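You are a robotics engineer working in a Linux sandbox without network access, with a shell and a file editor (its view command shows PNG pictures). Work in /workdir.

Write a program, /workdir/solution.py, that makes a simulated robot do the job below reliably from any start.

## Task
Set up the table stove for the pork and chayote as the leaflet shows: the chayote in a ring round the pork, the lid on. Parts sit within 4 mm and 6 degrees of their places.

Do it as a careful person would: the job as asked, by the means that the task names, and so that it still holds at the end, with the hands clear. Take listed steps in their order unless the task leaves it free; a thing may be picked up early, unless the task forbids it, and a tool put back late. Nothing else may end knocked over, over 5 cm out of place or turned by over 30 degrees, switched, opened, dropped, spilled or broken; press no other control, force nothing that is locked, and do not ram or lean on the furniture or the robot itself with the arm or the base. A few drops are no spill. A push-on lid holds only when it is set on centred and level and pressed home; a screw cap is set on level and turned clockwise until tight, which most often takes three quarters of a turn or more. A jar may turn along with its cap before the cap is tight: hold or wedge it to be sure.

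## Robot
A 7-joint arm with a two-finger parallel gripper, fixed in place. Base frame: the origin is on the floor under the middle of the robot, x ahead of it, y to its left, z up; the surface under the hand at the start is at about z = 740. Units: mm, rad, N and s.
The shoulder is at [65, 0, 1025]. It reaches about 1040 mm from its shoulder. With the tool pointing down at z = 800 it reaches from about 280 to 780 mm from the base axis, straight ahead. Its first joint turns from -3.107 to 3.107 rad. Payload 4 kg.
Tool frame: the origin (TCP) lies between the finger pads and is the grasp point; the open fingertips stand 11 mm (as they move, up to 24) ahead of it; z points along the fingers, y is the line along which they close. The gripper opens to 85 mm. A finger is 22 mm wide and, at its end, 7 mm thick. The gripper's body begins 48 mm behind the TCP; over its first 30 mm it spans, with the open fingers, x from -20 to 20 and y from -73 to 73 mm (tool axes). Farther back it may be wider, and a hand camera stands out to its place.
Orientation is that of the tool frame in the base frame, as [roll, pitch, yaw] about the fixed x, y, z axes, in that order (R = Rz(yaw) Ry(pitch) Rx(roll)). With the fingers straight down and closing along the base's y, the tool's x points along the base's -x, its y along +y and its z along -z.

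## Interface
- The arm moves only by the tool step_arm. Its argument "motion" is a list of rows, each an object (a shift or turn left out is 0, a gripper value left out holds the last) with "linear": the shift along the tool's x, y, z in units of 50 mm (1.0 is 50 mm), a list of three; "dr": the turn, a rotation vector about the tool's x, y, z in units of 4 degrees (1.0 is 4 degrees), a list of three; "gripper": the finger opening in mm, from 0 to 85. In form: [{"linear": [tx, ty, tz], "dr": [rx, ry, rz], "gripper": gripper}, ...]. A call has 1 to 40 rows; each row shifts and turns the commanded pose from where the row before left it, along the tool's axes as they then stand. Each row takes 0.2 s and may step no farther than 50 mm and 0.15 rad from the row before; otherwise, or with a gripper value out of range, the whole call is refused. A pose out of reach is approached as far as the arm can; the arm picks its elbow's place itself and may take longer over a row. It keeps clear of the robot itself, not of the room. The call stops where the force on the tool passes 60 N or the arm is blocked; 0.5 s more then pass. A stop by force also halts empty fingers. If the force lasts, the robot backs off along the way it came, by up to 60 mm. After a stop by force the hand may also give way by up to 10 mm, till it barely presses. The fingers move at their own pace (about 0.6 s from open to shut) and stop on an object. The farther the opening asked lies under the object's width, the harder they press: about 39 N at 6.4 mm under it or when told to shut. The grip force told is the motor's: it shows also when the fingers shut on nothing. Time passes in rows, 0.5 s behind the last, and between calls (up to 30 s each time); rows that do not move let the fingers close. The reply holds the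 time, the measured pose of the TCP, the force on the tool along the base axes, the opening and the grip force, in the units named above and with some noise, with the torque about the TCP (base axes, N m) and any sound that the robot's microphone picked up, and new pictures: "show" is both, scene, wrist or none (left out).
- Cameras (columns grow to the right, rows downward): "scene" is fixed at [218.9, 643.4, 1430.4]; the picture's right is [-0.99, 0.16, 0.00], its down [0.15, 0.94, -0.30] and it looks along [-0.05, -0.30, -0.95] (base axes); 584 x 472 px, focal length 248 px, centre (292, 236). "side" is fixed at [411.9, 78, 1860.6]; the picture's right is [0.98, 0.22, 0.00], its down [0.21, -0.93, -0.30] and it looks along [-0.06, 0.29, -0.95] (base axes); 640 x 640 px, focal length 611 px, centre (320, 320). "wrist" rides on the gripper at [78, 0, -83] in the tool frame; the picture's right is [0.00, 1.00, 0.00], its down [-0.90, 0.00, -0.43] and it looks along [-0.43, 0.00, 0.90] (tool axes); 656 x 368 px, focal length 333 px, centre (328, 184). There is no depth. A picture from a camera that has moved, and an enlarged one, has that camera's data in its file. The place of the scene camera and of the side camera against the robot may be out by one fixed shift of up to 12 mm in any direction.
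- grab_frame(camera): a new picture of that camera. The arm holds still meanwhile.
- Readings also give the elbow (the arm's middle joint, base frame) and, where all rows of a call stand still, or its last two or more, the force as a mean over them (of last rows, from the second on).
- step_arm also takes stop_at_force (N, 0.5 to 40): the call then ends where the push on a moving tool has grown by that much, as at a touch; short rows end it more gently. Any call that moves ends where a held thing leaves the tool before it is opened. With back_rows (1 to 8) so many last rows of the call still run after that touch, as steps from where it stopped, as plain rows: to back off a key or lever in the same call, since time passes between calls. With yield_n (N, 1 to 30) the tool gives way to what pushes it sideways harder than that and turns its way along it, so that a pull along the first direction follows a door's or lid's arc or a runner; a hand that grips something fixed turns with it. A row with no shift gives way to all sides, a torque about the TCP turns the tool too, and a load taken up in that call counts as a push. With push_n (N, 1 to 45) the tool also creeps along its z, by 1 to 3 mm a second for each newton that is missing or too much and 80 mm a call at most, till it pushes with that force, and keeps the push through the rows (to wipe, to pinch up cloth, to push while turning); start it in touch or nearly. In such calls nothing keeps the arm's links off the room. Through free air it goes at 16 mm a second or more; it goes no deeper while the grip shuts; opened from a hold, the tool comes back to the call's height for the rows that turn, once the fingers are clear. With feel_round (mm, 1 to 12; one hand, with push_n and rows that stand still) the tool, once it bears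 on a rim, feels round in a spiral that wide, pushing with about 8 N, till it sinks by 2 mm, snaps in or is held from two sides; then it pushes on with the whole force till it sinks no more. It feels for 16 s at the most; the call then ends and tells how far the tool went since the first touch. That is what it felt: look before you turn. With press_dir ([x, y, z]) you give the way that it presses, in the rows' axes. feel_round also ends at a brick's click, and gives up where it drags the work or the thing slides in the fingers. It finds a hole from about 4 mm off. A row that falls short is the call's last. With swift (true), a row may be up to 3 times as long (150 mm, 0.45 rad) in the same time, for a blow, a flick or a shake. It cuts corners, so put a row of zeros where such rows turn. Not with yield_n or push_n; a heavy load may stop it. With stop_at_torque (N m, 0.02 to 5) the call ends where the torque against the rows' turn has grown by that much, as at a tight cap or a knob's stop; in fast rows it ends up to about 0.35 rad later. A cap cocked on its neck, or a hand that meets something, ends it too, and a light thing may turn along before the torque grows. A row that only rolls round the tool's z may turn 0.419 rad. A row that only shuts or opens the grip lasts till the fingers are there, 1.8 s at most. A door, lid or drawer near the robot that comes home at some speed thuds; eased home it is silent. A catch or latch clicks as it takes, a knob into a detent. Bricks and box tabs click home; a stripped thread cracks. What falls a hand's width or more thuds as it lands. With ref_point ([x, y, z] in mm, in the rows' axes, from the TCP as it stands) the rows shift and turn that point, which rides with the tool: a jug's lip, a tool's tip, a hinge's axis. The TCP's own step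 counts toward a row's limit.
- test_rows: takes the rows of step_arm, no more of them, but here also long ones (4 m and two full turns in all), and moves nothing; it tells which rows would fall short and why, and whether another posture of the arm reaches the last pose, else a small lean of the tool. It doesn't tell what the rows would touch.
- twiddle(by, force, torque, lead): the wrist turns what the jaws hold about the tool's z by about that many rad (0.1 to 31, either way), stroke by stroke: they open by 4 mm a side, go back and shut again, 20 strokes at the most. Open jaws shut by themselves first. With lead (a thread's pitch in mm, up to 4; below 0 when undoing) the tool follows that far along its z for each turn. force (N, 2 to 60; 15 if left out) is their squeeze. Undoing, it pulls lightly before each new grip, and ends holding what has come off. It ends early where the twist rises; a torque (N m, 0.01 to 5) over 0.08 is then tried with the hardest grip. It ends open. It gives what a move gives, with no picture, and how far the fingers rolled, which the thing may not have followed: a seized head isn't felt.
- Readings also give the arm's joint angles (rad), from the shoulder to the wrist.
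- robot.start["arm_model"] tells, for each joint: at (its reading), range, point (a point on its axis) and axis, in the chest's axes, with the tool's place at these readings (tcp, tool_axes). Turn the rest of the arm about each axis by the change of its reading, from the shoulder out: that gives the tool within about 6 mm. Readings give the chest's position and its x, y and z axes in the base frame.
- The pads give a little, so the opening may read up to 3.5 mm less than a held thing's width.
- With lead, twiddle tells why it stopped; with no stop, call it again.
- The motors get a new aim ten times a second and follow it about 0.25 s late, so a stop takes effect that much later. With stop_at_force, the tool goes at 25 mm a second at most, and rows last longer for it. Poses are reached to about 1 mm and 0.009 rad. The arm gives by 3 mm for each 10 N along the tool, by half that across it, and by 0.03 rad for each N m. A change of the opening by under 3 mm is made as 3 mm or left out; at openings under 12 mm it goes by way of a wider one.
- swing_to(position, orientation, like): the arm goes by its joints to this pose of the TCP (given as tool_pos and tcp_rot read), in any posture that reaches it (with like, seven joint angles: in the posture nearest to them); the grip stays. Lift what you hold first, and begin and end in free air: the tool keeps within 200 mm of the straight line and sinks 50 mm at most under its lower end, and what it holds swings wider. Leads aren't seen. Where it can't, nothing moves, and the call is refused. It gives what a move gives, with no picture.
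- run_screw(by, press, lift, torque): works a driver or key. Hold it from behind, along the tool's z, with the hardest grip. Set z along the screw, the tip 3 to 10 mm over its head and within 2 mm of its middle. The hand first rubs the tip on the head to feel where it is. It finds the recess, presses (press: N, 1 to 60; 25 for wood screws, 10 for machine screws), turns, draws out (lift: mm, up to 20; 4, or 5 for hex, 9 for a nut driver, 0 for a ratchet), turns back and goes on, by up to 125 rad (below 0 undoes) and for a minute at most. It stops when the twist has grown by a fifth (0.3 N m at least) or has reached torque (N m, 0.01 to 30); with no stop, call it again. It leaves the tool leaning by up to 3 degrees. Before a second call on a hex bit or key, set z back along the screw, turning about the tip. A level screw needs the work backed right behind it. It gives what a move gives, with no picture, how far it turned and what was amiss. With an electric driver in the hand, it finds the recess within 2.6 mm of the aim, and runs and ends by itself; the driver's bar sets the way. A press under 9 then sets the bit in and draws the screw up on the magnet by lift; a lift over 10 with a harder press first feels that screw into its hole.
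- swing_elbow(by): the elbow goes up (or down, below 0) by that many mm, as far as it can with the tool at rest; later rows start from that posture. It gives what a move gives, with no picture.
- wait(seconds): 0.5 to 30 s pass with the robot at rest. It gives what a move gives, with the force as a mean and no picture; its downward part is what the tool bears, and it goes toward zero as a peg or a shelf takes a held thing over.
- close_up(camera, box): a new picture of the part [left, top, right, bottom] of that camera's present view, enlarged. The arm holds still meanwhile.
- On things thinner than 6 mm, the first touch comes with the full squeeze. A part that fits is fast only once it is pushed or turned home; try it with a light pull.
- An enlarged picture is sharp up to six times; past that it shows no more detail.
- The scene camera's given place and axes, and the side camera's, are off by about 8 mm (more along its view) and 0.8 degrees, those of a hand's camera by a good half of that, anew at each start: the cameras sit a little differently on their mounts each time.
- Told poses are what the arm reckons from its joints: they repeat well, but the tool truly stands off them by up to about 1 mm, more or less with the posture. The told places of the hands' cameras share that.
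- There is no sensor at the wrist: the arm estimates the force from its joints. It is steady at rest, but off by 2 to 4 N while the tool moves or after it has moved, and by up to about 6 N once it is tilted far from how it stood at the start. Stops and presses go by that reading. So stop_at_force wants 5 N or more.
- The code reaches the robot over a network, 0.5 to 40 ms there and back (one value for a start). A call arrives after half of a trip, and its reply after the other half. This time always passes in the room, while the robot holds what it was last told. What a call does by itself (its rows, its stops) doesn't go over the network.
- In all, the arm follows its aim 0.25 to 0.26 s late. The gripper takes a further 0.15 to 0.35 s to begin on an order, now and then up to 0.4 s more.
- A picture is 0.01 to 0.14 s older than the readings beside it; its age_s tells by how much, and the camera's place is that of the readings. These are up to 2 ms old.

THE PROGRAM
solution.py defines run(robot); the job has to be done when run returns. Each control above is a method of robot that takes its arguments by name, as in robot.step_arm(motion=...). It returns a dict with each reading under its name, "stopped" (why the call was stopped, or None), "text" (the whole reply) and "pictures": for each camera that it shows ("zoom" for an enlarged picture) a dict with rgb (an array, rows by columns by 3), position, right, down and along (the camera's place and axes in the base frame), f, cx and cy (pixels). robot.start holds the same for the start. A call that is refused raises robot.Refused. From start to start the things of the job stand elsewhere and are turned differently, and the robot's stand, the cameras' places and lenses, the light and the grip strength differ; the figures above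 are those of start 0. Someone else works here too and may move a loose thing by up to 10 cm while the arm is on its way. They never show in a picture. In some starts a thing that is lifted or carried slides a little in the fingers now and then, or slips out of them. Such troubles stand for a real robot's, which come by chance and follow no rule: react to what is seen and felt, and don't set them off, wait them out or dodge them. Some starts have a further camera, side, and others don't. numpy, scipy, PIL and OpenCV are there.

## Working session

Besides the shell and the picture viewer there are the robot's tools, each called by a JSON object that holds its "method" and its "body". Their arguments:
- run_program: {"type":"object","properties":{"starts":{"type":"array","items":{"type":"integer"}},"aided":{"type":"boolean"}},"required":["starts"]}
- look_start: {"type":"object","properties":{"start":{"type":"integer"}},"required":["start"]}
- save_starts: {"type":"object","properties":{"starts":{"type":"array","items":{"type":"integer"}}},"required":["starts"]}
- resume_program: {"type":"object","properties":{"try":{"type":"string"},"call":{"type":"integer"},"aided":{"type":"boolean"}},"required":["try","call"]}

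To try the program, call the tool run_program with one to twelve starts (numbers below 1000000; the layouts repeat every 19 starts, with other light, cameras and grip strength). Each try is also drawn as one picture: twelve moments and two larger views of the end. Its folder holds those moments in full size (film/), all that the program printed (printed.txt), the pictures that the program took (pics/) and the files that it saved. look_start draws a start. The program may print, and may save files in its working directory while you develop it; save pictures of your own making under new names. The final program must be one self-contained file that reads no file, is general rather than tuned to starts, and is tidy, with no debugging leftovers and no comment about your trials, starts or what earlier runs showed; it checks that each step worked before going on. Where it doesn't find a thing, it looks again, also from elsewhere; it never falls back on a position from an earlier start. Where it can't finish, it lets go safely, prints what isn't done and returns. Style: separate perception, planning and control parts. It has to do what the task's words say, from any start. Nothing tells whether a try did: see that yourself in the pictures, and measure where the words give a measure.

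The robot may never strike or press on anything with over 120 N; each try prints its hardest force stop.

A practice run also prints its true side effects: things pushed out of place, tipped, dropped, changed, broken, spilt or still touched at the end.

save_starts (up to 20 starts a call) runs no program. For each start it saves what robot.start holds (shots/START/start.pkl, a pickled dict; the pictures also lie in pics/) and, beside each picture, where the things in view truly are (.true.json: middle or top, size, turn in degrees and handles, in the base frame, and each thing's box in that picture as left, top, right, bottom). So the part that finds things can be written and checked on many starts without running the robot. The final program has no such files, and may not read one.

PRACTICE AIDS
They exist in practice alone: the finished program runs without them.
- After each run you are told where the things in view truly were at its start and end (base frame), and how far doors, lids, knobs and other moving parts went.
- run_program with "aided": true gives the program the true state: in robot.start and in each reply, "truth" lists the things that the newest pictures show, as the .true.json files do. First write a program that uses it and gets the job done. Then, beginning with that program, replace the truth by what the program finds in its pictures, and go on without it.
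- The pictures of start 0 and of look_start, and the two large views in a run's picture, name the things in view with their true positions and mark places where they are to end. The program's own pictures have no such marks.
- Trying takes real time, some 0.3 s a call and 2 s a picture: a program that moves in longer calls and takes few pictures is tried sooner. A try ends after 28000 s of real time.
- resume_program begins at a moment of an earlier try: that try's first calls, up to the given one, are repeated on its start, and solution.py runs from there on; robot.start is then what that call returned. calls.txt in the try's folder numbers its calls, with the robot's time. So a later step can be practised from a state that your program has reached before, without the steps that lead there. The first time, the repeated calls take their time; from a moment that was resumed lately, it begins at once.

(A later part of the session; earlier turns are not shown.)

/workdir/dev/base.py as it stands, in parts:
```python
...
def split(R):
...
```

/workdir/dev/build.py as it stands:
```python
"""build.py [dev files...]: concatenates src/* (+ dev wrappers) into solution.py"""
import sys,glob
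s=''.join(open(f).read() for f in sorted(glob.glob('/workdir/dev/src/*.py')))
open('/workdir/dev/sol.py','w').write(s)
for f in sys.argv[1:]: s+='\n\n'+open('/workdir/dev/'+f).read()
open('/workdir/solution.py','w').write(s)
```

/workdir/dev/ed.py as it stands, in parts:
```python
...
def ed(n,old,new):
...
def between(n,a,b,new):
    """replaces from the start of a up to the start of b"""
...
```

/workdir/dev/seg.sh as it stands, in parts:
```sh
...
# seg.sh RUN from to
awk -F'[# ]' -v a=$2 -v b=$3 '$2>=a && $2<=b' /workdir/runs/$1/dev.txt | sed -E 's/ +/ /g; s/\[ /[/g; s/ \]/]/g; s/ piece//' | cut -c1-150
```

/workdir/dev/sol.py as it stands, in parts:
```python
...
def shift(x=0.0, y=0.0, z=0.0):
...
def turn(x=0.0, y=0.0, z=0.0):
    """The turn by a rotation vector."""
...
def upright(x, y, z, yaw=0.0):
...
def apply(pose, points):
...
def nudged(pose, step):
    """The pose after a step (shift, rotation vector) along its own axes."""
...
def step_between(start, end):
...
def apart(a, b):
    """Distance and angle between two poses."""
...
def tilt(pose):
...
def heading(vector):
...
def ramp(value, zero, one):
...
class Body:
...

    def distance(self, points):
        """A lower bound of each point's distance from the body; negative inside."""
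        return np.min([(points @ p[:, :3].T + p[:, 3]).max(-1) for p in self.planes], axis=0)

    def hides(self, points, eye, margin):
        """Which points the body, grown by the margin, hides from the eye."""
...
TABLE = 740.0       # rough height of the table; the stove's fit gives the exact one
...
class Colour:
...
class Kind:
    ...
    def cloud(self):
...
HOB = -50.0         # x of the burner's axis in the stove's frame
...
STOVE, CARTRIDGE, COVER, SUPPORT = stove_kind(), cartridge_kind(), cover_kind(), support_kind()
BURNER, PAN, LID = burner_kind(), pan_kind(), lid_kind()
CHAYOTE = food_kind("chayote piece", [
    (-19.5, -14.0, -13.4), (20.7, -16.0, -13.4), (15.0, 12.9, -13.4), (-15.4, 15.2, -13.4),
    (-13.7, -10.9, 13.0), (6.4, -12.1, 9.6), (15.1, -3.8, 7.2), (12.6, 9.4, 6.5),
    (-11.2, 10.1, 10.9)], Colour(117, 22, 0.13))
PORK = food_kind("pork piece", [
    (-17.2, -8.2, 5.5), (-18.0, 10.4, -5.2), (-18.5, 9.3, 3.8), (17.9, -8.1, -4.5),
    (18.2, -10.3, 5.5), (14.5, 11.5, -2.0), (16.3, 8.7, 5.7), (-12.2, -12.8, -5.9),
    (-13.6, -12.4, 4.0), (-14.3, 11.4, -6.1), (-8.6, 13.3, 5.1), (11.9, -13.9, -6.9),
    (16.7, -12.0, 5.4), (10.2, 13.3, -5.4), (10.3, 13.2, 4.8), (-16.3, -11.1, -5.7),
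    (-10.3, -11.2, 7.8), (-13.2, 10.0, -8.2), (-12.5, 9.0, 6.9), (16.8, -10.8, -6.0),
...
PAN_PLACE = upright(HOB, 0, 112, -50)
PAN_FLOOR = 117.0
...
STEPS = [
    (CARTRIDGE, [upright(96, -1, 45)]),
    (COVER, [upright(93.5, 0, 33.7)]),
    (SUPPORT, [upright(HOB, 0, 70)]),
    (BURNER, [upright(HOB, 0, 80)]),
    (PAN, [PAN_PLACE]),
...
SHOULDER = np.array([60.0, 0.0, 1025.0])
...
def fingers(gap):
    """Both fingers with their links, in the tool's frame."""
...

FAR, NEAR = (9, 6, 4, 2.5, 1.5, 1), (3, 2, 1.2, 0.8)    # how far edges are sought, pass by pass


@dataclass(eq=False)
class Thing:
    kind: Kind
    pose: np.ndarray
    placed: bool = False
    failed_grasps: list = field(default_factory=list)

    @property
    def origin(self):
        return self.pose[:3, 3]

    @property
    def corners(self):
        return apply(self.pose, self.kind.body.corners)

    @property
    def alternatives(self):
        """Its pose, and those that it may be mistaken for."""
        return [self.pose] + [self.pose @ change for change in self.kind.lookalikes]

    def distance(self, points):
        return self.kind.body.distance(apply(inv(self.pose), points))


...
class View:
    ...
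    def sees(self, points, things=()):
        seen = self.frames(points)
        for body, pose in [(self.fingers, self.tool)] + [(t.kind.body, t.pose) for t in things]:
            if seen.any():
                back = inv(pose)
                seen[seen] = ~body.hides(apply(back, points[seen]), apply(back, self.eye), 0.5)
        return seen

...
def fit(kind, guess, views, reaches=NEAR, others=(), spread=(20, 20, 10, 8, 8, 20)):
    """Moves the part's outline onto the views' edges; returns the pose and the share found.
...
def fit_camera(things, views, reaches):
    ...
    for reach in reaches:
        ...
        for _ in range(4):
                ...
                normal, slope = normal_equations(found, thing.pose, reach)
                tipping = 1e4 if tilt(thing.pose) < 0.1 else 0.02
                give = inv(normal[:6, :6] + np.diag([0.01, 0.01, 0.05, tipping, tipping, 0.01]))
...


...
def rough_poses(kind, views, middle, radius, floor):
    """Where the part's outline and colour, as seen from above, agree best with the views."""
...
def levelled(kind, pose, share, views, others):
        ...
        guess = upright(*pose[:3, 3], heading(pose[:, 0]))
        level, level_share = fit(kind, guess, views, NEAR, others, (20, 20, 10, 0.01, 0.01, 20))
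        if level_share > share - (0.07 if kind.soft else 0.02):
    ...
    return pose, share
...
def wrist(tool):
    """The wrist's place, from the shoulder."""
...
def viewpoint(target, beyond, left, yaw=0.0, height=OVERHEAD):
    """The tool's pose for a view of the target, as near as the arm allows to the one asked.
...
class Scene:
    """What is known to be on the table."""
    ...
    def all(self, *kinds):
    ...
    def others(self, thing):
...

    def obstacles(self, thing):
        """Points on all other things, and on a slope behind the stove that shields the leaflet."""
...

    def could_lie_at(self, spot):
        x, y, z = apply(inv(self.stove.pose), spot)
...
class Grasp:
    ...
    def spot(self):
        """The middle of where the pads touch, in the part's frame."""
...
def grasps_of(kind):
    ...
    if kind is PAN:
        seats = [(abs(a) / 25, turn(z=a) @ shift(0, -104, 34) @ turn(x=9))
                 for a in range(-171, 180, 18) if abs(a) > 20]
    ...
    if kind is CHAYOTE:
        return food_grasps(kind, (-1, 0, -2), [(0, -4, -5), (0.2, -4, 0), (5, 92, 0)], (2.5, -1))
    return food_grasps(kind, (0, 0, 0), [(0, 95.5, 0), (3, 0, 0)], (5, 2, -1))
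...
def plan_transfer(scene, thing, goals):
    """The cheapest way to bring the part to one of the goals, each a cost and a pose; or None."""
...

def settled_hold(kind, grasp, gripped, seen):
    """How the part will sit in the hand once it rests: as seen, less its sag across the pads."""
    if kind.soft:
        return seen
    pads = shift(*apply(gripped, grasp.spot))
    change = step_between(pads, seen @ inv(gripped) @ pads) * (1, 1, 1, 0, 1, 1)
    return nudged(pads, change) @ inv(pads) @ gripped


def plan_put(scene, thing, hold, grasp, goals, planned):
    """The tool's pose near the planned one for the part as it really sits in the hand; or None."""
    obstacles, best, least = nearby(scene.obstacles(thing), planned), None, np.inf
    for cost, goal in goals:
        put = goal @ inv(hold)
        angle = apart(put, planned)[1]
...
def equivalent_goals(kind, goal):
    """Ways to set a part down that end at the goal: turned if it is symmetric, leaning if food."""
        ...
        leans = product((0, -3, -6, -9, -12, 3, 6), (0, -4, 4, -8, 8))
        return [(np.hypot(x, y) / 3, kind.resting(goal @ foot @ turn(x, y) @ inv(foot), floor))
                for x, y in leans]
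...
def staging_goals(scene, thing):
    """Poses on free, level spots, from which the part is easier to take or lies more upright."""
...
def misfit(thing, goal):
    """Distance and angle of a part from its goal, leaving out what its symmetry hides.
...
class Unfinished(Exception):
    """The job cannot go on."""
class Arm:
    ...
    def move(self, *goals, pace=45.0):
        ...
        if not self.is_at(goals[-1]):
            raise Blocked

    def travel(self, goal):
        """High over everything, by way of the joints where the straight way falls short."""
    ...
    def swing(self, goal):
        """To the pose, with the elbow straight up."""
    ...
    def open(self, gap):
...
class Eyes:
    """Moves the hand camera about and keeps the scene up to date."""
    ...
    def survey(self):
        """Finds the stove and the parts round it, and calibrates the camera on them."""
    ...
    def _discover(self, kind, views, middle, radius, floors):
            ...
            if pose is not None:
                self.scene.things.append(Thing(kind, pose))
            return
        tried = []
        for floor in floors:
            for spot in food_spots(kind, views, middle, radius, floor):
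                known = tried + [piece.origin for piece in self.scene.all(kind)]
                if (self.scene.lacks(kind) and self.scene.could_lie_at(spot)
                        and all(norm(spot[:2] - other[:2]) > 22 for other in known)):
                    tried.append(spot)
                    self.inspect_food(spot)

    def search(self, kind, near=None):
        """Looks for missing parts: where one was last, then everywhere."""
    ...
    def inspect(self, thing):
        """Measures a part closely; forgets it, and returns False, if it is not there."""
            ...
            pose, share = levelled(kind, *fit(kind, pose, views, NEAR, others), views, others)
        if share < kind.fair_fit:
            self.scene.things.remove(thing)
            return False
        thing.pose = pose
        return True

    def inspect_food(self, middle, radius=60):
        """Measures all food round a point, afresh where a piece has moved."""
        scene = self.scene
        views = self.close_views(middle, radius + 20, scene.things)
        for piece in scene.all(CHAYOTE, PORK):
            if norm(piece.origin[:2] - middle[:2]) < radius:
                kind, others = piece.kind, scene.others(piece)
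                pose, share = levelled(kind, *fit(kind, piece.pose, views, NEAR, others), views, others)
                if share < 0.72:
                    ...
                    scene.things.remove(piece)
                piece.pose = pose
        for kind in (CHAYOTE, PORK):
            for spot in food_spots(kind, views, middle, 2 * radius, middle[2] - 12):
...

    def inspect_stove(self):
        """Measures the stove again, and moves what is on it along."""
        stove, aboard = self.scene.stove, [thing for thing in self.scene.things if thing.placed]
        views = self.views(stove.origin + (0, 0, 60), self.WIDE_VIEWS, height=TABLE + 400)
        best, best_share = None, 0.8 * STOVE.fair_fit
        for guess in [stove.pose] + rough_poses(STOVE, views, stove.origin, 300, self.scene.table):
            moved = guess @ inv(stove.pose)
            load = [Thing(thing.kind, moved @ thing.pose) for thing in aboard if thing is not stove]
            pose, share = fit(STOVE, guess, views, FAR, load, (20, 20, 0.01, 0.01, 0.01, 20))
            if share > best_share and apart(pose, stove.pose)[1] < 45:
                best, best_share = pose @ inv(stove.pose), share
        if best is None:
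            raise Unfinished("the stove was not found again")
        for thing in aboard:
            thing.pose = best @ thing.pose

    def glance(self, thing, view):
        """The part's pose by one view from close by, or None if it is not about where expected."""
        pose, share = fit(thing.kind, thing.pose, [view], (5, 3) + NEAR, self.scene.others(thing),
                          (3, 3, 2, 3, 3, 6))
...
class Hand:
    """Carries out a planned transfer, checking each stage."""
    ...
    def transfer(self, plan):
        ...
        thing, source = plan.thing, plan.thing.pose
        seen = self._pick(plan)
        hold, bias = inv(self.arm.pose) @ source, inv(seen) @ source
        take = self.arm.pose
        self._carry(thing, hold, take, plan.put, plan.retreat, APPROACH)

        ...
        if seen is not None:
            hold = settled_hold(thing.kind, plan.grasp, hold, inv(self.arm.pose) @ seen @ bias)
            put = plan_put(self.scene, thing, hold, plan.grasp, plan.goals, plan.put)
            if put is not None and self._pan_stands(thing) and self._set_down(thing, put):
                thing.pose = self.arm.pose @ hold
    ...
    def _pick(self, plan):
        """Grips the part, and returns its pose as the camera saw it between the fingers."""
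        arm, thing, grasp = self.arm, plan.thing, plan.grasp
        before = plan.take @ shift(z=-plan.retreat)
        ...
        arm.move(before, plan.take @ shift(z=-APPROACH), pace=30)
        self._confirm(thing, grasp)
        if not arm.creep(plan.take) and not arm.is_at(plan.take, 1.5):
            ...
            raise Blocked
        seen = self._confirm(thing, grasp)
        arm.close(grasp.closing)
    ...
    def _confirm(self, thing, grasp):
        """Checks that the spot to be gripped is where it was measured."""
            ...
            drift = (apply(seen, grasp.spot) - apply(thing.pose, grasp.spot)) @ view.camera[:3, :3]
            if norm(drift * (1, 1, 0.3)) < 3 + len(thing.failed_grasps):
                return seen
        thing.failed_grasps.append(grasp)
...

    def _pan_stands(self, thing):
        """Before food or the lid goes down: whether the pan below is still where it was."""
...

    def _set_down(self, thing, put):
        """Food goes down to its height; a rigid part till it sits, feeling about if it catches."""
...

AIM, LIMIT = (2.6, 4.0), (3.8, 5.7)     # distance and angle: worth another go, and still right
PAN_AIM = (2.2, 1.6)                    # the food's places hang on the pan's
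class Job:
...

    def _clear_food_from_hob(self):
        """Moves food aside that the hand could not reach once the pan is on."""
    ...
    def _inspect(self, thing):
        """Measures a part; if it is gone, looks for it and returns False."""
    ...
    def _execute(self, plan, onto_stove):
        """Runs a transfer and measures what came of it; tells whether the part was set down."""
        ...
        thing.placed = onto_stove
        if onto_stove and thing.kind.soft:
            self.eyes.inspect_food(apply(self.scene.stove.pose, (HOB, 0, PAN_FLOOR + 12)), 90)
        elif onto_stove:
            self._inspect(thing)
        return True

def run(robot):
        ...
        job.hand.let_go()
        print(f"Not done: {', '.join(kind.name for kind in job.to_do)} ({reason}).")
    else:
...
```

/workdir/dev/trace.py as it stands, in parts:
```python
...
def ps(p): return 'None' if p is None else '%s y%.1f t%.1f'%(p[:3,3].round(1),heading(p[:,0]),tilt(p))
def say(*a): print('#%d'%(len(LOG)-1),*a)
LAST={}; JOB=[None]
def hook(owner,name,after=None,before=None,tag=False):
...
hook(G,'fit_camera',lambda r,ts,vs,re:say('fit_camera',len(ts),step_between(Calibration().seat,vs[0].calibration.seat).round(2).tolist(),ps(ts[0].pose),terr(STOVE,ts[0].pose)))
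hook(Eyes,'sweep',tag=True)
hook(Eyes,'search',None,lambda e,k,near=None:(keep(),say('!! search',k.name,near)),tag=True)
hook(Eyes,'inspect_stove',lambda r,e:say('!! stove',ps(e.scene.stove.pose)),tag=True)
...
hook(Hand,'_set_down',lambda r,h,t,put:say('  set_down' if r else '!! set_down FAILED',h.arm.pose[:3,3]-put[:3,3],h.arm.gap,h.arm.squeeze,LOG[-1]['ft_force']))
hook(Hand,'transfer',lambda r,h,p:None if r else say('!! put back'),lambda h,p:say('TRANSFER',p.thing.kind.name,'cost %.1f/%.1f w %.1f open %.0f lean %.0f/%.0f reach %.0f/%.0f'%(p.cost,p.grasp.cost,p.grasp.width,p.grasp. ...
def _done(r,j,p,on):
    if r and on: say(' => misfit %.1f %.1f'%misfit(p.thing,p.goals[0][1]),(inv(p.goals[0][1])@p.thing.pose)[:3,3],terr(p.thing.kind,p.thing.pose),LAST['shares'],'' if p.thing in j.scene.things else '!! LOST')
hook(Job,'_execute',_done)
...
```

View /tmp/a.png

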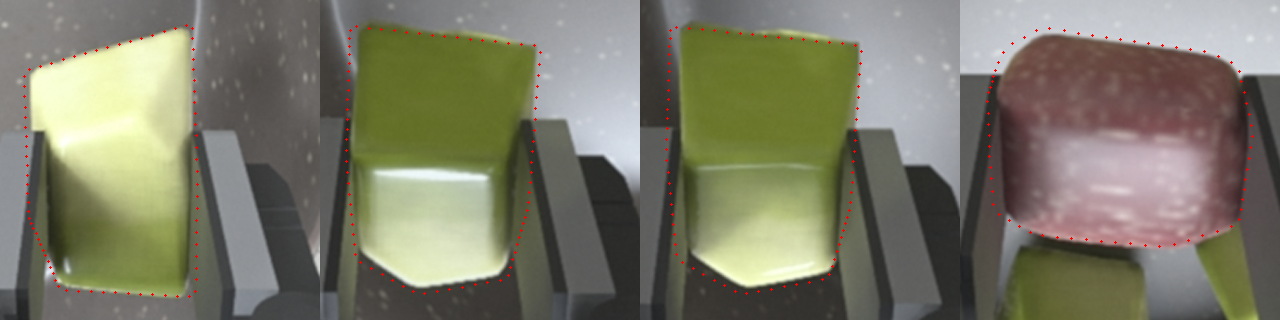

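```bash
cd /workdir/dev; python - <<'EOF'
from ed import *
import numpy as np, re
# chayote model: remove the 0.8 degree yaw bias
import sol
c=sol.apply(sol.turn(z=-0.8),sol.CHAYOTE.body.corners).round(1)
t=[str(tuple(map(float,p))) for p in c]
between(2,'    (-19.5, -14.0, -13.4)','], Colour(117','    '+', '.join(t[:4])+',\n    '+', '.join(t[4:8])+',\n    '+t[8])
ed(4,'[(0, -4, -5), (0.2, -4, 0), (5, 92, 0)]','[(0, -4.2, -5), (0.2, -4.2, 0), (5, 91.3, 0)]')
ed(2,'168.5','167')
ed(3,'''        for body, pose in [(self.fingers, self.tool)] + [(t.kind.body, t.pose) for t in things]:
            if seen.any():
                back = inv(pose)
                seen[seen] = ~body.hides(apply(back, points[seen]), apply(back, self.eye), 0.5)''','''        screens = [(self.fingers, self.tool, 2.0)] + [(t.kind.body, t.pose, 0.5) for t in things]
        for body, pose, margin in screens:
            if seen.any():
                back = inv(pose)
                seen[seen] = ~body.hides(apply(back, points[seen]), apply(back, self.eye), margin)''')
ed(3,'tipping = 1e4 if','tipping = 1e8 if')
ed(3,'''    def distance(self, points):
        return self.kind''','''    def update(self, pose):
        """Takes a new measurement; grasps that failed get a new chance if it has moved."""
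        if apart(self.pose, pose)[0] > 4:
            self.failed_grasps.clear()
        self.pose = pose

    def distance(self, points):
        return self.kind''')
between(4,'def settled_hold','def plan_put','''def settled_hold(kind, grasp, gripped, seen):
    """How the part will sit in the hand once it rests.

    The pads centre and align it, and a rigid part's sag across them springs back; of the other
    changes that the camera sees, those count that stand out of its noise.
    """
    gripped = shift(y=-apply(gripped, grasp.spot)[1]) @ gripped
    pads = shift(*apply(gripped, grasp.spot))
    change = step_between(pads, seen @ inv(gripped) @ pads)
    noise = np.array((0.6, 0.6, 0.6, 3, 1, 4) if kind.soft else (0.6, 3, 0.6, 6, 0.4, 0.6))
    return nudged(pads, change * ramp(abs(change), noise, 2 * noise)) @ inv(pads) @ gripped


''')
ed(4,'shift(0, -104, 34)','shift(0, -105.6, 34)')
ed(4,'[(np.hypot(x, y) / 3, kind.resting','[(abs(x) / 3 + abs(y) / 2, kind.resting')
ed(4,'''    def could_lie_at''','''    def in_the_way(self, thing, goal):
        """Loose things that lie where the part is to go."""
        points = apply(goal, thing.kind.cloud[::3])
        return [other for other in self.others(thing)
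                if (other.kind.soft or not other.placed) and other.distance(points).min() < -0.5]

    def could_lie_at''')
# control
ed(5,'''        seen = self._pick(plan)
        hold, bias = inv(self.arm.pose) @ source, inv(seen) @ source
        take = self.arm.pose
''','''        self._pick(plan)
        take, hold = self.arm.pose, inv(self.arm.pose) @ source
''')
ed(5,'inv(self.arm.pose) @ seen @ bias)','inv(self.arm.pose) @ seen)')
ed(5,' and self._pan_stands(thing) and',' and')
between(5,'    def _pan_stands','    def _set_down','')
ed(5,'''        """Grips the part, and returns its pose as the camera saw it between the fingers."""
''','')
ed(5,'seen = self._confirm(thing, grasp)','self._confirm(thing, grasp)')
ed(5,'''            raise Blocked
        return seen
''','''            raise Blocked
''')
ed(5,'''len(thing.failed_grasps):
                return seen''','''len(thing.failed_grasps):
                return''')
ed(5,'''        if share < kind.fair_fit:
            self.scene.things.remove(thing)
            return False
        thing.pose = pose
        return True
''','''        if share < kind.fair_fit:
            self.scene.things.remove(thing)
        else:
            thing.update(pose)
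        if thing.placed and not self._stands(self.scene.stove, views):
            self.inspect_stove()
        return thing in self.scene.things

    def _stands(self, base, views):
        """Whether the views show the stove or the pan still where it was."""
        pose, share = fit(base.kind, base.pose, views, (5, 3) + NEAR, self.scene.others(base), LEVEL)
        distance, angle = apart(pose, base.pose)
        return share > 0.8 * base.kind.fair_fit and distance < 2.5 and angle < 1.5
''')
ed(5,'                piece.pose = pose\n','                piece.update(pose)\n')
ed(5,'''                        scene.things.append(Thing(kind, pose))

    def inspect_stove''','''                        scene.things.append(Thing(kind, pose))
        return views

    def inspect_dish(self):
        """Measures the food in the pan, and the pan too if it has moved."""
        views = self.inspect_food(self.scene.hob + (0, 0, 12), 95)
        for pan in self.scene.all(PAN):
            if not self._stands(pan, views):
                self.inspect(pan)

    def inspect_stove''')
between(5,'    def inspect_stove','    def glance','''    def inspect_stove(self):
        """Measures the stove again; if it has moved, what is on it has moved along."""
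        stove, aboard = self.scene.stove, [thing for thing in self.scene.things if thing.placed]
        views = self.views(stove.origin + (0, 0, 60), self.TURNED_VIEWS, height=TABLE + 360)
        best, best_share = None, 0.8 * STOVE.fair_fit
        for guess in [stove.pose] + rough_poses(STOVE, views, stove.origin, 300, self.scene.table):
            moved = guess @ inv(stove.pose)
            load = [Thing(thing.kind, moved @ thing.pose) for thing in aboard if thing is not stove]
            pose, share = fit(STOVE, guess, views, FAR + NEAR, load, LEVEL)
            if share > best_share and apart(pose, stove.pose)[1] < 45:
                best, best_share = pose, share
        if best is None:
            raise Unfinished("the stove was not found again")
        if np.greater(misfit(stove, best), (1.5, 1)).any():
            moved = best @ inv(stove.pose)
            for thing in aboard:
                thing.pose = moved @ thing.pose

''')
ed(3,"# how far edges are sought, pass by pass\n","# how far edges are sought, pass by pass\nLEVEL = (20, 20, 10, 1e-3, 1e-3, 20)                    # spread of a fit that must not tilt\n")
ed(3,'NEAR, others, (20, 20, 10, 0.01, 0.01, 20))','NEAR, others, LEVEL)')
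ed(4,'''    def obstacles(self''','''    @property
    def hob(self):
        """The middle of the pan's floor, once the pan is in its place."""
        return apply(self.stove.pose, (HOB, 0, PAN_FLOOR))

    def obstacles(self''')
between(6,'AIM, LIMIT =','    def _clear_food_from_hob','''AIM, LIMIT = (2.4, 3.6), (3.6, 5.4)     # distance and angle: worth another go, and still right
PAN_AIM = (2.0, 1.6)                    # the food's places hang on the pan's
GOES, ROUNDS = 3, 14                    # for one place: tries at the aim, and tries in all


@dataclass(eq=False)
class Place:
    kind: Kind
    pose: np.ndarray    # in the stove's frame
    goes: int = 0
    rounds: int = 0


class Job:
    def __init__(self, robot):
        self.arm, self.scene = Arm(robot), Scene()
        self.eyes = Eyes(self.arm, self.scene)
        self.hand = Hand(self.arm, self.eyes, self.scene)
        self.places = [Place(kind, pose) for kind, poses in STEPS for pose in poses]
        self.open_places = list(self.places)

    def run(self):
        """Works through the leaflet till each place is measured to be right."""
        ahead = apply(upright(*SHOULDER[:2], TABLE, heading(wrist(self.arm.pose))), (600, 0, 0))
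        with suppress(Blocked):
            self.arm.swing(viewpoint(ahead, 0, 0, height=TABLE + 380))
        self.eyes.survey()
        while place := self._next_place():
            if place.kind is PAN and not place.rounds:
                self._clear_food_from_hob()
            place.rounds += 1
            if place.rounds > ROUNDS:
                raise Unfinished(f"a {place.kind.name} would not go into its place")
            self._work_on(place)

    def _goal(self, place):
        """A place in the base frame; in the pan, halfway between the pan's and the stove's."""
        base = self.scene.stove.pose
        for pan in self.scene.all(PAN):
            if pan.placed and (place.kind.soft or place.kind is LID):
                offset = step_between(base @ PAN_PLACE, pan.pose) * (0.5, 0.5, 0, 0, 0, 0.5)
                base = nudged(base @ PAN_PLACE, offset) @ inv(PAN_PLACE)
        return base @ place.pose

    def _occupant(self, place):
        """The part that lies at the place, well or badly."""
        goal = self._goal(place)
        near = [thing for thing in self.scene.all(place.kind) if misfit(thing, goal)[0] < 20]
        return min(near, key=lambda thing: misfit(thing, goal), default=None)

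    def _is_right(self, place):
        """Once a part has met the aim, or had its goes, it only has to keep the limit."""
        thing = self._occupant(place)
        aim = PAN_AIM if place.kind is PAN else AIM
        if thing and np.less(misfit(thing, self._goal(place)), aim if place.goes < GOES else LIMIT).all():
            place.goes = GOES
            return True
        return False

    def _next_place(self):
        """The leaflet's first open step; within it, parts that lie badly come first."""
        self.open_places = [place for place in self.places if not self._is_right(place)]
        step = [place for place in self.open_places if place.kind is self.open_places[0].kind]
        return min(step, key=lambda place: self._occupant(place) is None, default=None)

    def _work_on(self, place):
        """Brings a part to the place, or first moves what hinders that."""
        goal, occupant = self._goal(place), self._occupant(place)
        goals = equivalent_goals(place.kind, goal)
        thing = occupant or self._handiest(place.kind, goals)
        strays = [other for other in self.scene.in_the_way(thing, goal) if self._is_spare(other)]
        if strays:
            if self._inspect(strays[0]):
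                self._stage(strays[0])
        elif self._inspect(thing) and not self._is_right(place):
            plan = plan_transfer(self.scene, thing, goals)
            if plan:
                place.goes += self._execute(plan, True)
            elif occupant and place.goes < GOES:
                place.goes = GOES
            else:
                self._stage(thing)

    def _is_spare(self, thing):
        return all(self._occupant(place) is not thing for place in self.places if place.kind is thing.kind)

    def _handiest(self, kind, goals):
        """Of the parts without a place, one that has fallen into the pan, else an easy one."""
        if not any(map(self._is_spare, self.scene.all(kind))):
            self.eyes.search(kind)
        spare = list(filter(self._is_spare, self.scene.all(kind)))
        if not spare:
            raise Unfinished(f"a {kind.name} was not found")
        spare = [thing for thing in spare if norm(thing.origin - self.scene.hob) < 105] or spare
        best, least = spare[0], np.inf
        for thing in sorted(spare, key=lambda t: tilt(t.pose) // 5) if len(spare) > 1 else ():
            plan = plan_transfer(self.scene, thing, goals)
            if plan and plan.cost < least:
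                best, least = thing, plan.cost
            if least < 6:
                break
        return best

    def _stage(self, thing):
        """Sets the part, or food that is in its way, down on a free spot."""
        neighbours = [piece for piece in self.scene.all(CHAYOTE, PORK)
                      if piece is not thing and thing.distance(piece.origin) < 45]
        for mover in [thing] + sorted(neighbours, key=lambda piece: thing.distance(piece.origin)):
            plan = plan_transfer(self.scene, mover, staging_goals(self.scene, mover))
            if plan:
                self._execute(plan, False)
                return

''')
ed(6,'''        if onto_stove and thing.kind.soft:
            self.eyes.inspect_food(apply(self.scene.stove.pose, (HOB, 0, PAN_FLOOR + 12)), 90)
        elif onto_stove:
            self._inspect(thing)
''','''        if onto_stove and not thing.kind.soft:
            self._inspect(thing)
        if thing.kind is not LID and any(piece.placed for piece in self.scene.all(CHAYOTE, PORK)):
            self.eyes.inspect_dish()
''')
ed(6,'''        print(f"Not done: {', '.join(kind.name for kind in job.to_do)} ({reason}).")''','''        names = dict.fromkeys(place.kind.name for place in job.open_places)
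        print(f"Not done: {', '.join(names)} ({reason}).")''')
ed('trace.py',"hook(Eyes,'sweep',tag=True)","hook(Eyes,'sweep',tag=True)\nhook(Eyes,'_stands',lambda r,e,b,v:say('  stands' if r else '!! NOT standing',b.kind.name,'%.2f'%LAST['share'],step_between(b.pose,LAST['pose'])))")
ed('trace.py',"    if r and on: say","    if not on: say('!! staged',r,p.thing.kind.name,ps(p.thing.pose))\n    if r and on: say")
EOF
cat > rep.py <<'EOF'
"""rep.py NNN : compact report with a true verdict where the log has truth"""
import sys,re
from off import *
for d in sorted(glob.glob('/workdir/runs/%s*'%sys.argv[1])):
    T=open(d+'/dev.txt').read().splitlines(); print('==',d.split('/')[-1]); kind=''; o=[]; last=''
    for l in T:
        l=re.sub(r' +',' ',l).replace('[ ','[').replace(' ]',']').replace(' piece','')
        if 'TRANSFER' in l: kind=l.split('TRANSFER ')[1].split(' cost')[0].split()[-1][:4]
        m=re.search(r'=> misfit (\S+) (\S+)',l)
        if m: o.append((kind+':' if kind!=last else '')+m[1]+'/'+m[2]); last=kind
    print(' '.join(o))
    bad=[re.sub(r' +',' ',l)[:130] for l in T if re.search('!!|NOPLAN|Trace|Error|END|Not done',l)]
    print('\n'.join(bad if len(bad)<17 else bad[:13]+['... %d more'%(len(bad)-15)]+bad[-2:]))
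EOF
python build.py logwrap.py trace.py; python -c "import sol"
```

```text
(no output)
```

{"method": "run_program", "body": {"starts": [14,15,8,16], "aided": true}}

```text
start 14: the program ran to its end; ended at 1288 s after 735 calls; force stops 0; side effects: none; picture: runs/016_start14/film.png
truly, at the start (base frame, mm): table stove middle [420.0, 590.0, 784.0], turned -45.0 degrees; gas cartridge middle [113.0, 614.0, 783.0], turned -43.0 degrees; cartridge cover middle [595.0, 76.0, 780.0], turned -157.0 degrees; stove pan support middle [478.0, 245.0, 771.0], turned -45.0 degrees; brass burner head middle [747.0, 255.0, 758.0], turned 42.0 degrees; small deep pan middle [85.0, 802.0, 781.0], turned -43.0 degrees; raw chayote piece middle [211.0, 533.0, 764.0], turned 45.0 degrees; raw chayote piece middle [166.0, 488.0, 764.0], turned 53.0 degrees; raw chayote piece middle [246.0, 499.0, 764.0], turned 37.0 degrees; raw chayote piece middle [200.0, 453.0, 764.0], turned 45.0 degrees; raw chayote piece middle [280.0, 464.0, 764.0], turned 53.0 degrees; raw chayote piece middle [254.0, 406.0, 764.0], turned -38.0 degrees; raw chayote piece middle [315.0, 429.0, 764.0], turned 45.0 degrees; raw chayote piece middle [346.0, 263.0, 759.0], turned 48.0 degrees; pork collar piece middle [349.0, 394.0, 759.0], turned 37.0 degrees; pork collar piece middle [268.0, 327.0, 755.0], turned 43.0 degrees
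truly, at the end (base frame, mm): table stove middle [421.0, 589.0, 784.0], turned -45.0 degrees; gas cartridge middle [493.0, 527.0, 785.0], turned -45.0 degrees; cartridge cover middle [492.0, 529.0, 806.0], turned -45.0 degrees; stove pan support middle [391.0, 630.0, 831.0], turned 45.0 degrees; brass burner head middle [390.0, 630.0, 828.0], turned 92.0 degrees; small deep pan middle [323.0, 636.0, 883.0], turned -95.0 degrees; raw chayote piece middle [343.0, 677.0, 871.0], turned -137.0 degrees; raw chayote piece middle [441.0, 680.0, 871.0], turned 135.0 degrees; raw chayote piece middle [322.0, 630.0, 871.0], turned -92.0 degrees; raw chayote piece middle [458.0, 630.0, 871.0], turned 89.0 degrees; raw chayote piece middle [392.0, 560.0, 871.0], turned 1.0 degrees; raw chayote piece middle [391.0, 696.0, 871.0], turned 176.0 degrees; raw chayote piece middle [439.0, 583.0, 871.0], turned 46.0 degrees; raw chayote piece middle [342.0, 580.0, 871.0], turned -43.0 degrees; pork collar piece middle [409.0, 647.0, 866.0], turned 136.0 degrees; pork collar piece middle [267.0, 327.0, 755.0], turned 43.0 degrees

start 15: the program ran to its end; ended at 293 s after 200 calls; force stops 0; side effects: none; picture: runs/016_start15/film.png
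truly, at the start (base frame, mm): table stove middle [553.0, 51.0, 784.0], turned -92.0 degrees; gas cartridge middle [350.0, 312.0, 783.0], turned -92.0 degrees; cartridge cover middle [336.0, -451.0, 780.0], turned 29.0 degrees; stove pan support middle [361.0, -215.0, 771.0], turned -90.0 degrees; brass burner head middle [480.0, -428.0, 758.0], turned 172.0 degrees; small deep pan middle [584.0, 469.0, 781.0], turned 173.0 degrees; raw chayote piece middle [376.0, 178.0, 764.0], turned 0.0 degrees; raw chayote piece middle [312.0, 178.0, 764.0], turned 8.0 degrees; raw chayote piece middle [376.0, 129.0, 764.0], turned -8.0 degrees; raw chayote piece middle [246.0, -93.0, 753.0], turned -94.0 degrees; raw chayote piece middle [376.0, 80.0, 764.0], turned 8.0 degrees; raw chayote piece middle [304.0, 104.0, 764.0], turned 112.0 degrees; raw chayote piece middle [376.0, 31.0, 764.0], turned 0.0 degrees; raw chayote piece middle [265.0, 35.0, 759.0], turned -83.0 degrees; pork collar piece middle [376.0, -18.0, 759.0], turned -8.0 degrees; pork collar piece middle [312.0, -18.0, 759.0], turned 0.0 degrees
truly, at the end (base frame, mm): table stove middle [553.0, 50.0, 784.0], turned -92.0 degrees; gas cartridge middle [557.0, -45.0, 785.0], turned -92.0 degrees; cartridge cover middle [336.0, -451.0, 780.0], turned 29.0 degrees; stove pan support middle [361.0, -215.0, 771.0], turned -90.0 degrees; brass burner head middle [480.0, -428.0, 758.0], turned 172.0 degrees; small deep pan middle [584.0, 469.0, 781.0], turned 173.0 degrees; raw chayote piece middle [376.0, 178.0, 764.0], turned 0.0 degrees; raw chayote piece middle [312.0, 178.0, 764.0], turned 8.0 degrees; raw chayote piece middle [376.0, 129.0, 764.0], turned -8.0 degrees; raw chayote piece middle [246.0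, -93.0, 753.0], turned -94.0 degrees; raw chayote piece middle [376.0, 80.0, 764.0], turned 8.0 degrees; raw chayote piece middle [304.0, 104.0, 764.0], turned 112.0 degrees; raw chayote piece middle [376.0, 31.0, 764.0], turned 0.0 degrees; raw chayote piece middle [265.0, 35.0, 759.0], turned -83.0 degrees; pork collar piece middle [376.0, -18.0, 759.0], turned -8.0 degrees; pork collar piece middle [312.0, -18.0, 759.0], turned 0.0 degrees

start 8: the program ran to its end; ended at 1178 s after 608 calls; force stops 0; side effects: none; picture: runs/016_start8/film.png
truly, at the start (base frame, mm): table stove middle [430.0, 571.0, 784.0], turned -39.0 degrees; gas cartridge middle [210.0, 602.0, 773.0], turned -51.0 degrees; cartridge cover middle [620.0, 103.0, 782.0], turned -43.0 degrees; stove pan support middle [469.0, 220.0, 771.0], turned -43.0 degrees; brass burner head middle [810.0, 253.0, 758.0], turned 52.0 degrees; small deep pan middle [55.0, 814.0, 781.0], turned -45.0 degrees; raw chayote piece middle [217.0, 537.0, 764.0], turned 42.0 degrees; raw chayote piece middle [169.0, 494.0, 764.0], turned 50.0 degrees; raw chayote piece middle [249.0, 500.0, 764.0], turned 34.0 degrees; raw chayote piece middle [202.0, 457.0, 764.0], turned 42.0 degrees; raw chayote piece middle [282.0, 464.0, 764.0], turned 50.0 degrees; raw chayote piece middle [234.0, 421.0, 764.0], turned 34.0 degrees; raw chayote piece middle [314.0, 428.0, 764.0], turned 42.0 degrees; raw chayote piece middle [267.0, 385.0, 764.0], turned 49.0 degrees; pork collar piece middle [347.0, 391.0, 759.0], turned 34.0 degrees; pork collar piece middle [336.0, 304.0, 759.0], turned -98.0 degrees
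truly, at the end (base frame, mm): table stove middle [431.0, 570.0, 784.0], turned -39.0 degrees; gas cartridge middle [510.0, 516.0, 785.0], turned 141.0 degrees; cartridge cover middle [508.0, 517.0, 806.0], turned -39.0 degrees; stove pan support middle [396.0, 608.0, 831.0], turned 51.0 degrees; brass burner head middle [396.0, 608.0, 828.0], turned 113.0 degrees; small deep pan middle [327.0, 606.0, 883.0], turned -89.0 degrees; raw chayote piece middle [354.0, 555.0, 871.0], turned -40.0 degrees; raw chayote piece middle [439.0, 660.0, 871.0], turned 141.0 degrees; raw chayote piece middle [403.0, 540.0, 871.0], turned 6.0 degrees; raw chayote piece middle [389.0, 673.0, 871.0], turned -177.0 degrees; raw chayote piece middle [328.0, 600.0, 871.0], turned -84.0 degrees; raw chayote piece middle [462.0, 614.0, 871.0], turned 95.0 degrees; raw chayote piece middle [449.0, 564.0, 871.0], turned 51.0 degrees; raw chayote piece middle [344.0, 649.0, 871.0], turned -131.0 degrees; pork collar piece middle [412.0, 629.0, 866.0], turned 141.0 degrees; pork collar piece middle [406.0, 583.0, 866.0], turned 20.0 degrees

start 16: the program ran to its end; ended at 1179 s after 621 calls; force stops 0; side effects: none; picture: runs/016_start16/film.png
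truly, at the start (base frame, mm): table stove middle [571.0, 251.0, 784.0], turned -90.0 degrees; gas cartridge middle [358.0, 524.0, 783.0], turned -91.0 degrees; cartridge cover middle [399.0, -245.0, 782.0], turned -92.0 degrees; stove pan support middle [291.0, -29.0, 771.0], turned -96.0 degrees; brass burner head middle [564.0, -245.0, 758.0], turned -10.0 degrees; small deep pan middle [637.0, 640.0, 781.0], turned 79.0 degrees; raw chayote piece middle [381.0, 374.0, 764.0], turned 3.0 degrees; raw chayote piece middle [318.0, 381.0, 764.0], turned -161.0 degrees; raw chayote piece middle [384.0, 325.0, 764.0], turned -5.0 degrees; raw chayote piece middle [320.0, 322.0, 764.0], turned 3.0 degrees; raw chayote piece middle [386.0, 276.0, 764.0], turned 11.0 degrees; raw chayote piece middle [322.0, 273.0, 764.0], turned -5.0 degrees; raw chayote piece middle [389.0, 228.0, 764.0], turned 3.0 degrees; raw chayote piece middle [332.0, 183.0, 764.0], turned -85.0 degrees; pork collar piece middle [391.0, 179.0, 759.0], turned -5.0 degrees; pork collar piece middle [310.0, 124.0, 759.0], turned 61.0 degrees
truly, at the end (base frame, mm): table stove middle [571.0, 250.0, 784.0], turned -90.0 degrees; gas cartridge middle [579.0, 155.0, 785.0], turned -90.0 degrees; cartridge cover middle [579.0, 157.0, 806.0], turned -89.0 degrees; stove pan support middle [578.0, 301.0, 831.0], turned 90.0 degrees; brass burner head middle [578.0, 301.0, 828.0], turned 47.0 degrees; small deep pan middle [631.0, 258.0, 883.0], turned 51.0 degrees; raw chayote piece middle [624.0, 349.0, 871.0], turned 134.0 degrees; raw chayote piece middle [530.0, 347.0, 871.0], turned -136.0 degrees; raw chayote piece middle [577.0, 367.0, 871.0], turned 179.0 degrees; raw chayote piece middle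 [627.0, 254.0, 871.0], turned 43.0 degrees; raw chayote piece middle [533.0, 252.0, 871.0], turned -46.0 degrees; raw chayote piece middle [579.0, 233.0, 871.0], turned 0.0 degrees; raw chayote piece middle [512.0, 299.0, 871.0], turned -92.0 degrees; raw chayote piece middle [645.0, 301.0, 871.0], turned 89.0 degrees; pork collar piece middle [606.0, 301.0, 866.0], turned 90.0 degrees; pork collar piece middle [565.0, 324.0, 866.0], turned -150.0 degrees
```

```bash
cd /workdir/dev; python rep.py 016; ls ../runs/016_start14
```

```text
== 016_start14
cart:0.8/0.1 cove:0.5/0.2 supp:0.9/0.0 head:0.2/0.0 pan:4.3/0.6 chay:1.2/0.4 2.4/0.3 1.4/3.8 1.6/1.5 1.0/2.6 2.3/0.5 1.9/2.2 1.4/1.8 2.5/6.7 1.8/3.1 pork:3.9/1.3 4.0/0.5 3.0/0.4 2.5/1.1
#222 !! NOT standing stove 0.59 [ 0.9 -0.1 4.3 -0. 0. -0.4]
#234 !! stove [427.7 594.8 742.9] y-44.8 t0.0
#261 !! NOT standing pan 0.57 [-1.6 -2.5 -2.9 -0. 0. 0.2]
#643 NOPLAN pork piece [366.4 639.2 865.3] y76.6 t0.0 35 0.6s
#656 NOPLAN pork piece [268. 328.3 752.6] y43.6 t35.2 35 0.2s
#656 NOPLAN pork piece [268. 328.3 752.6] y43.6 t35.2 0 0.0s
#662 NOPLAN pork piece [268. 328.1 752. ] y44.6 t36.6 35 0.2s
#662 NOPLAN pork piece [268. 328.1 752. ] y44.6 t36.6 0 0.0s
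#668 NOPLAN pork piece [268.1 328.1 752. ] y45.1 t37.8 35 0.2s
#668 NOPLAN pork piece [268.1 328.1 752. ] y45.1 t37.8 0 0.0s
#674 NOPLAN pork piece [268.1 328.2 752. ] y45.0 t37.3 35 0.2s
#674 NOPLAN pork piece [268.1 328.2 752. ] y45.0 t37.3 0 0.0s
#680 NOPLAN pork piece [268.1 328.1 751.7] y45.2 t37.7 35 0.2s
... 19 more
Not done: pork piece, lid (a pork piece would not go into its place).
#734 END t 1287.9 cpu 165 pics 274
== 016_start15
cart:0.9/0.1
#122 NOPLAN cartridge cover [ 337. -448.4 749.3] y28.9 t5.7 1 0.0s
#122 NOPLAN cartridge cover [ 337. -448.4 749.3] y28.9 t5.7 0 0.0s
#128 NOPLAN cartridge cover [ 337. -448.3 749.8] y29.0 t5.7 1 0.0s
#128 NOPLAN cartridge cover [ 337. -448.3 749.8] y29.0 t5.7 0 0.0s
#134 NOPLAN cartridge cover [ 336.7 -448.5 749. ] y28.9 t5.3 1 0.0s
#134 NOPLAN cartridge cover [ 336.7 -448.5 749. ] y28.9 t5.3 0 0.0s
#140 NOPLAN cartridge cover [ 336.8 -448.4 749.4] y28.9 t5.6 1 0.0s
#140 NOPLAN cartridge cover [ 336.8 -448.4 749.4] y28.9 t5.6 0 0.0s
#146 NOPLAN cartridge cover [ 336.7 -448.3 749.3] y28.9 t5.5 1 0.0s
#146 NOPLAN cartridge cover [ 336.7 -448.3 749.3] y28.9 t5.5 0 0.0s
#152 NOPLAN cartridge cover [ 336.7 -448.2 749.1] y29.0 t5.5 1 0.0s
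#152 NOPLAN cartridge cover [ 336.7 -448.2 749.1] y29.0 t5.5 0 0.0s
#158 NOPLAN cartridge cover [ 336.7 -448.4 749.3] y28.9 t5.5 1 0.0s
... 15 more
Not done: cartridge cover, pan support, burner head, pan, chayote piece, pork piece, lid (a cartridge cover would not go into its 
#200 END t 292.7 cpu 43 pics 94
== 016_start16
cart:1.1/0.0 cove:0.5/0.2 supp:0.8/0.3 head:0.4/0.0 pan:1.1/0.2 chay:2.1/2.1 1.5/2.5 1.7/1.1 1.5/1.1 1.4/1.4 0.6/1.9 2.5/2.8 2.5/2.8 1.8/1.6 pork:0.6/0.9 0.2/1.5 1.2/0.8 lid:0.5/0.0
#210 !! transfer raised Moved() None None None
#609 !! NOT standing stove 0.54 [ 2.2 -0.8 2.4 -0. 0. -0.8]
#621 !! stove [577.5 248.3 741.7] y-89.6 t0.0
#621 END t 1179.4 cpu 114 pics 216
== 016_start8
cart:1.7/0.1 cove:0.5/0.3 supp:0.7/0.1 head:0.1/0.0 pan:0.8/0.1 chay:2.7/2.5 0.4/0.8 2.2/0.6 1.5/0.5 1.4/1.4 0.7/1.3 0.3/0.9 0.1/1.5 2.6/1.3 0.4/1.8 pork:0.7/0.1 0.4/0.6 0.6/1.1 lid:0.7/0.0
#604 END t 1178.0 cpu 134 pics 205
calls.txt
dev.txt
film
film.png
log.pkl
pics
printed.txt
solution.py
```

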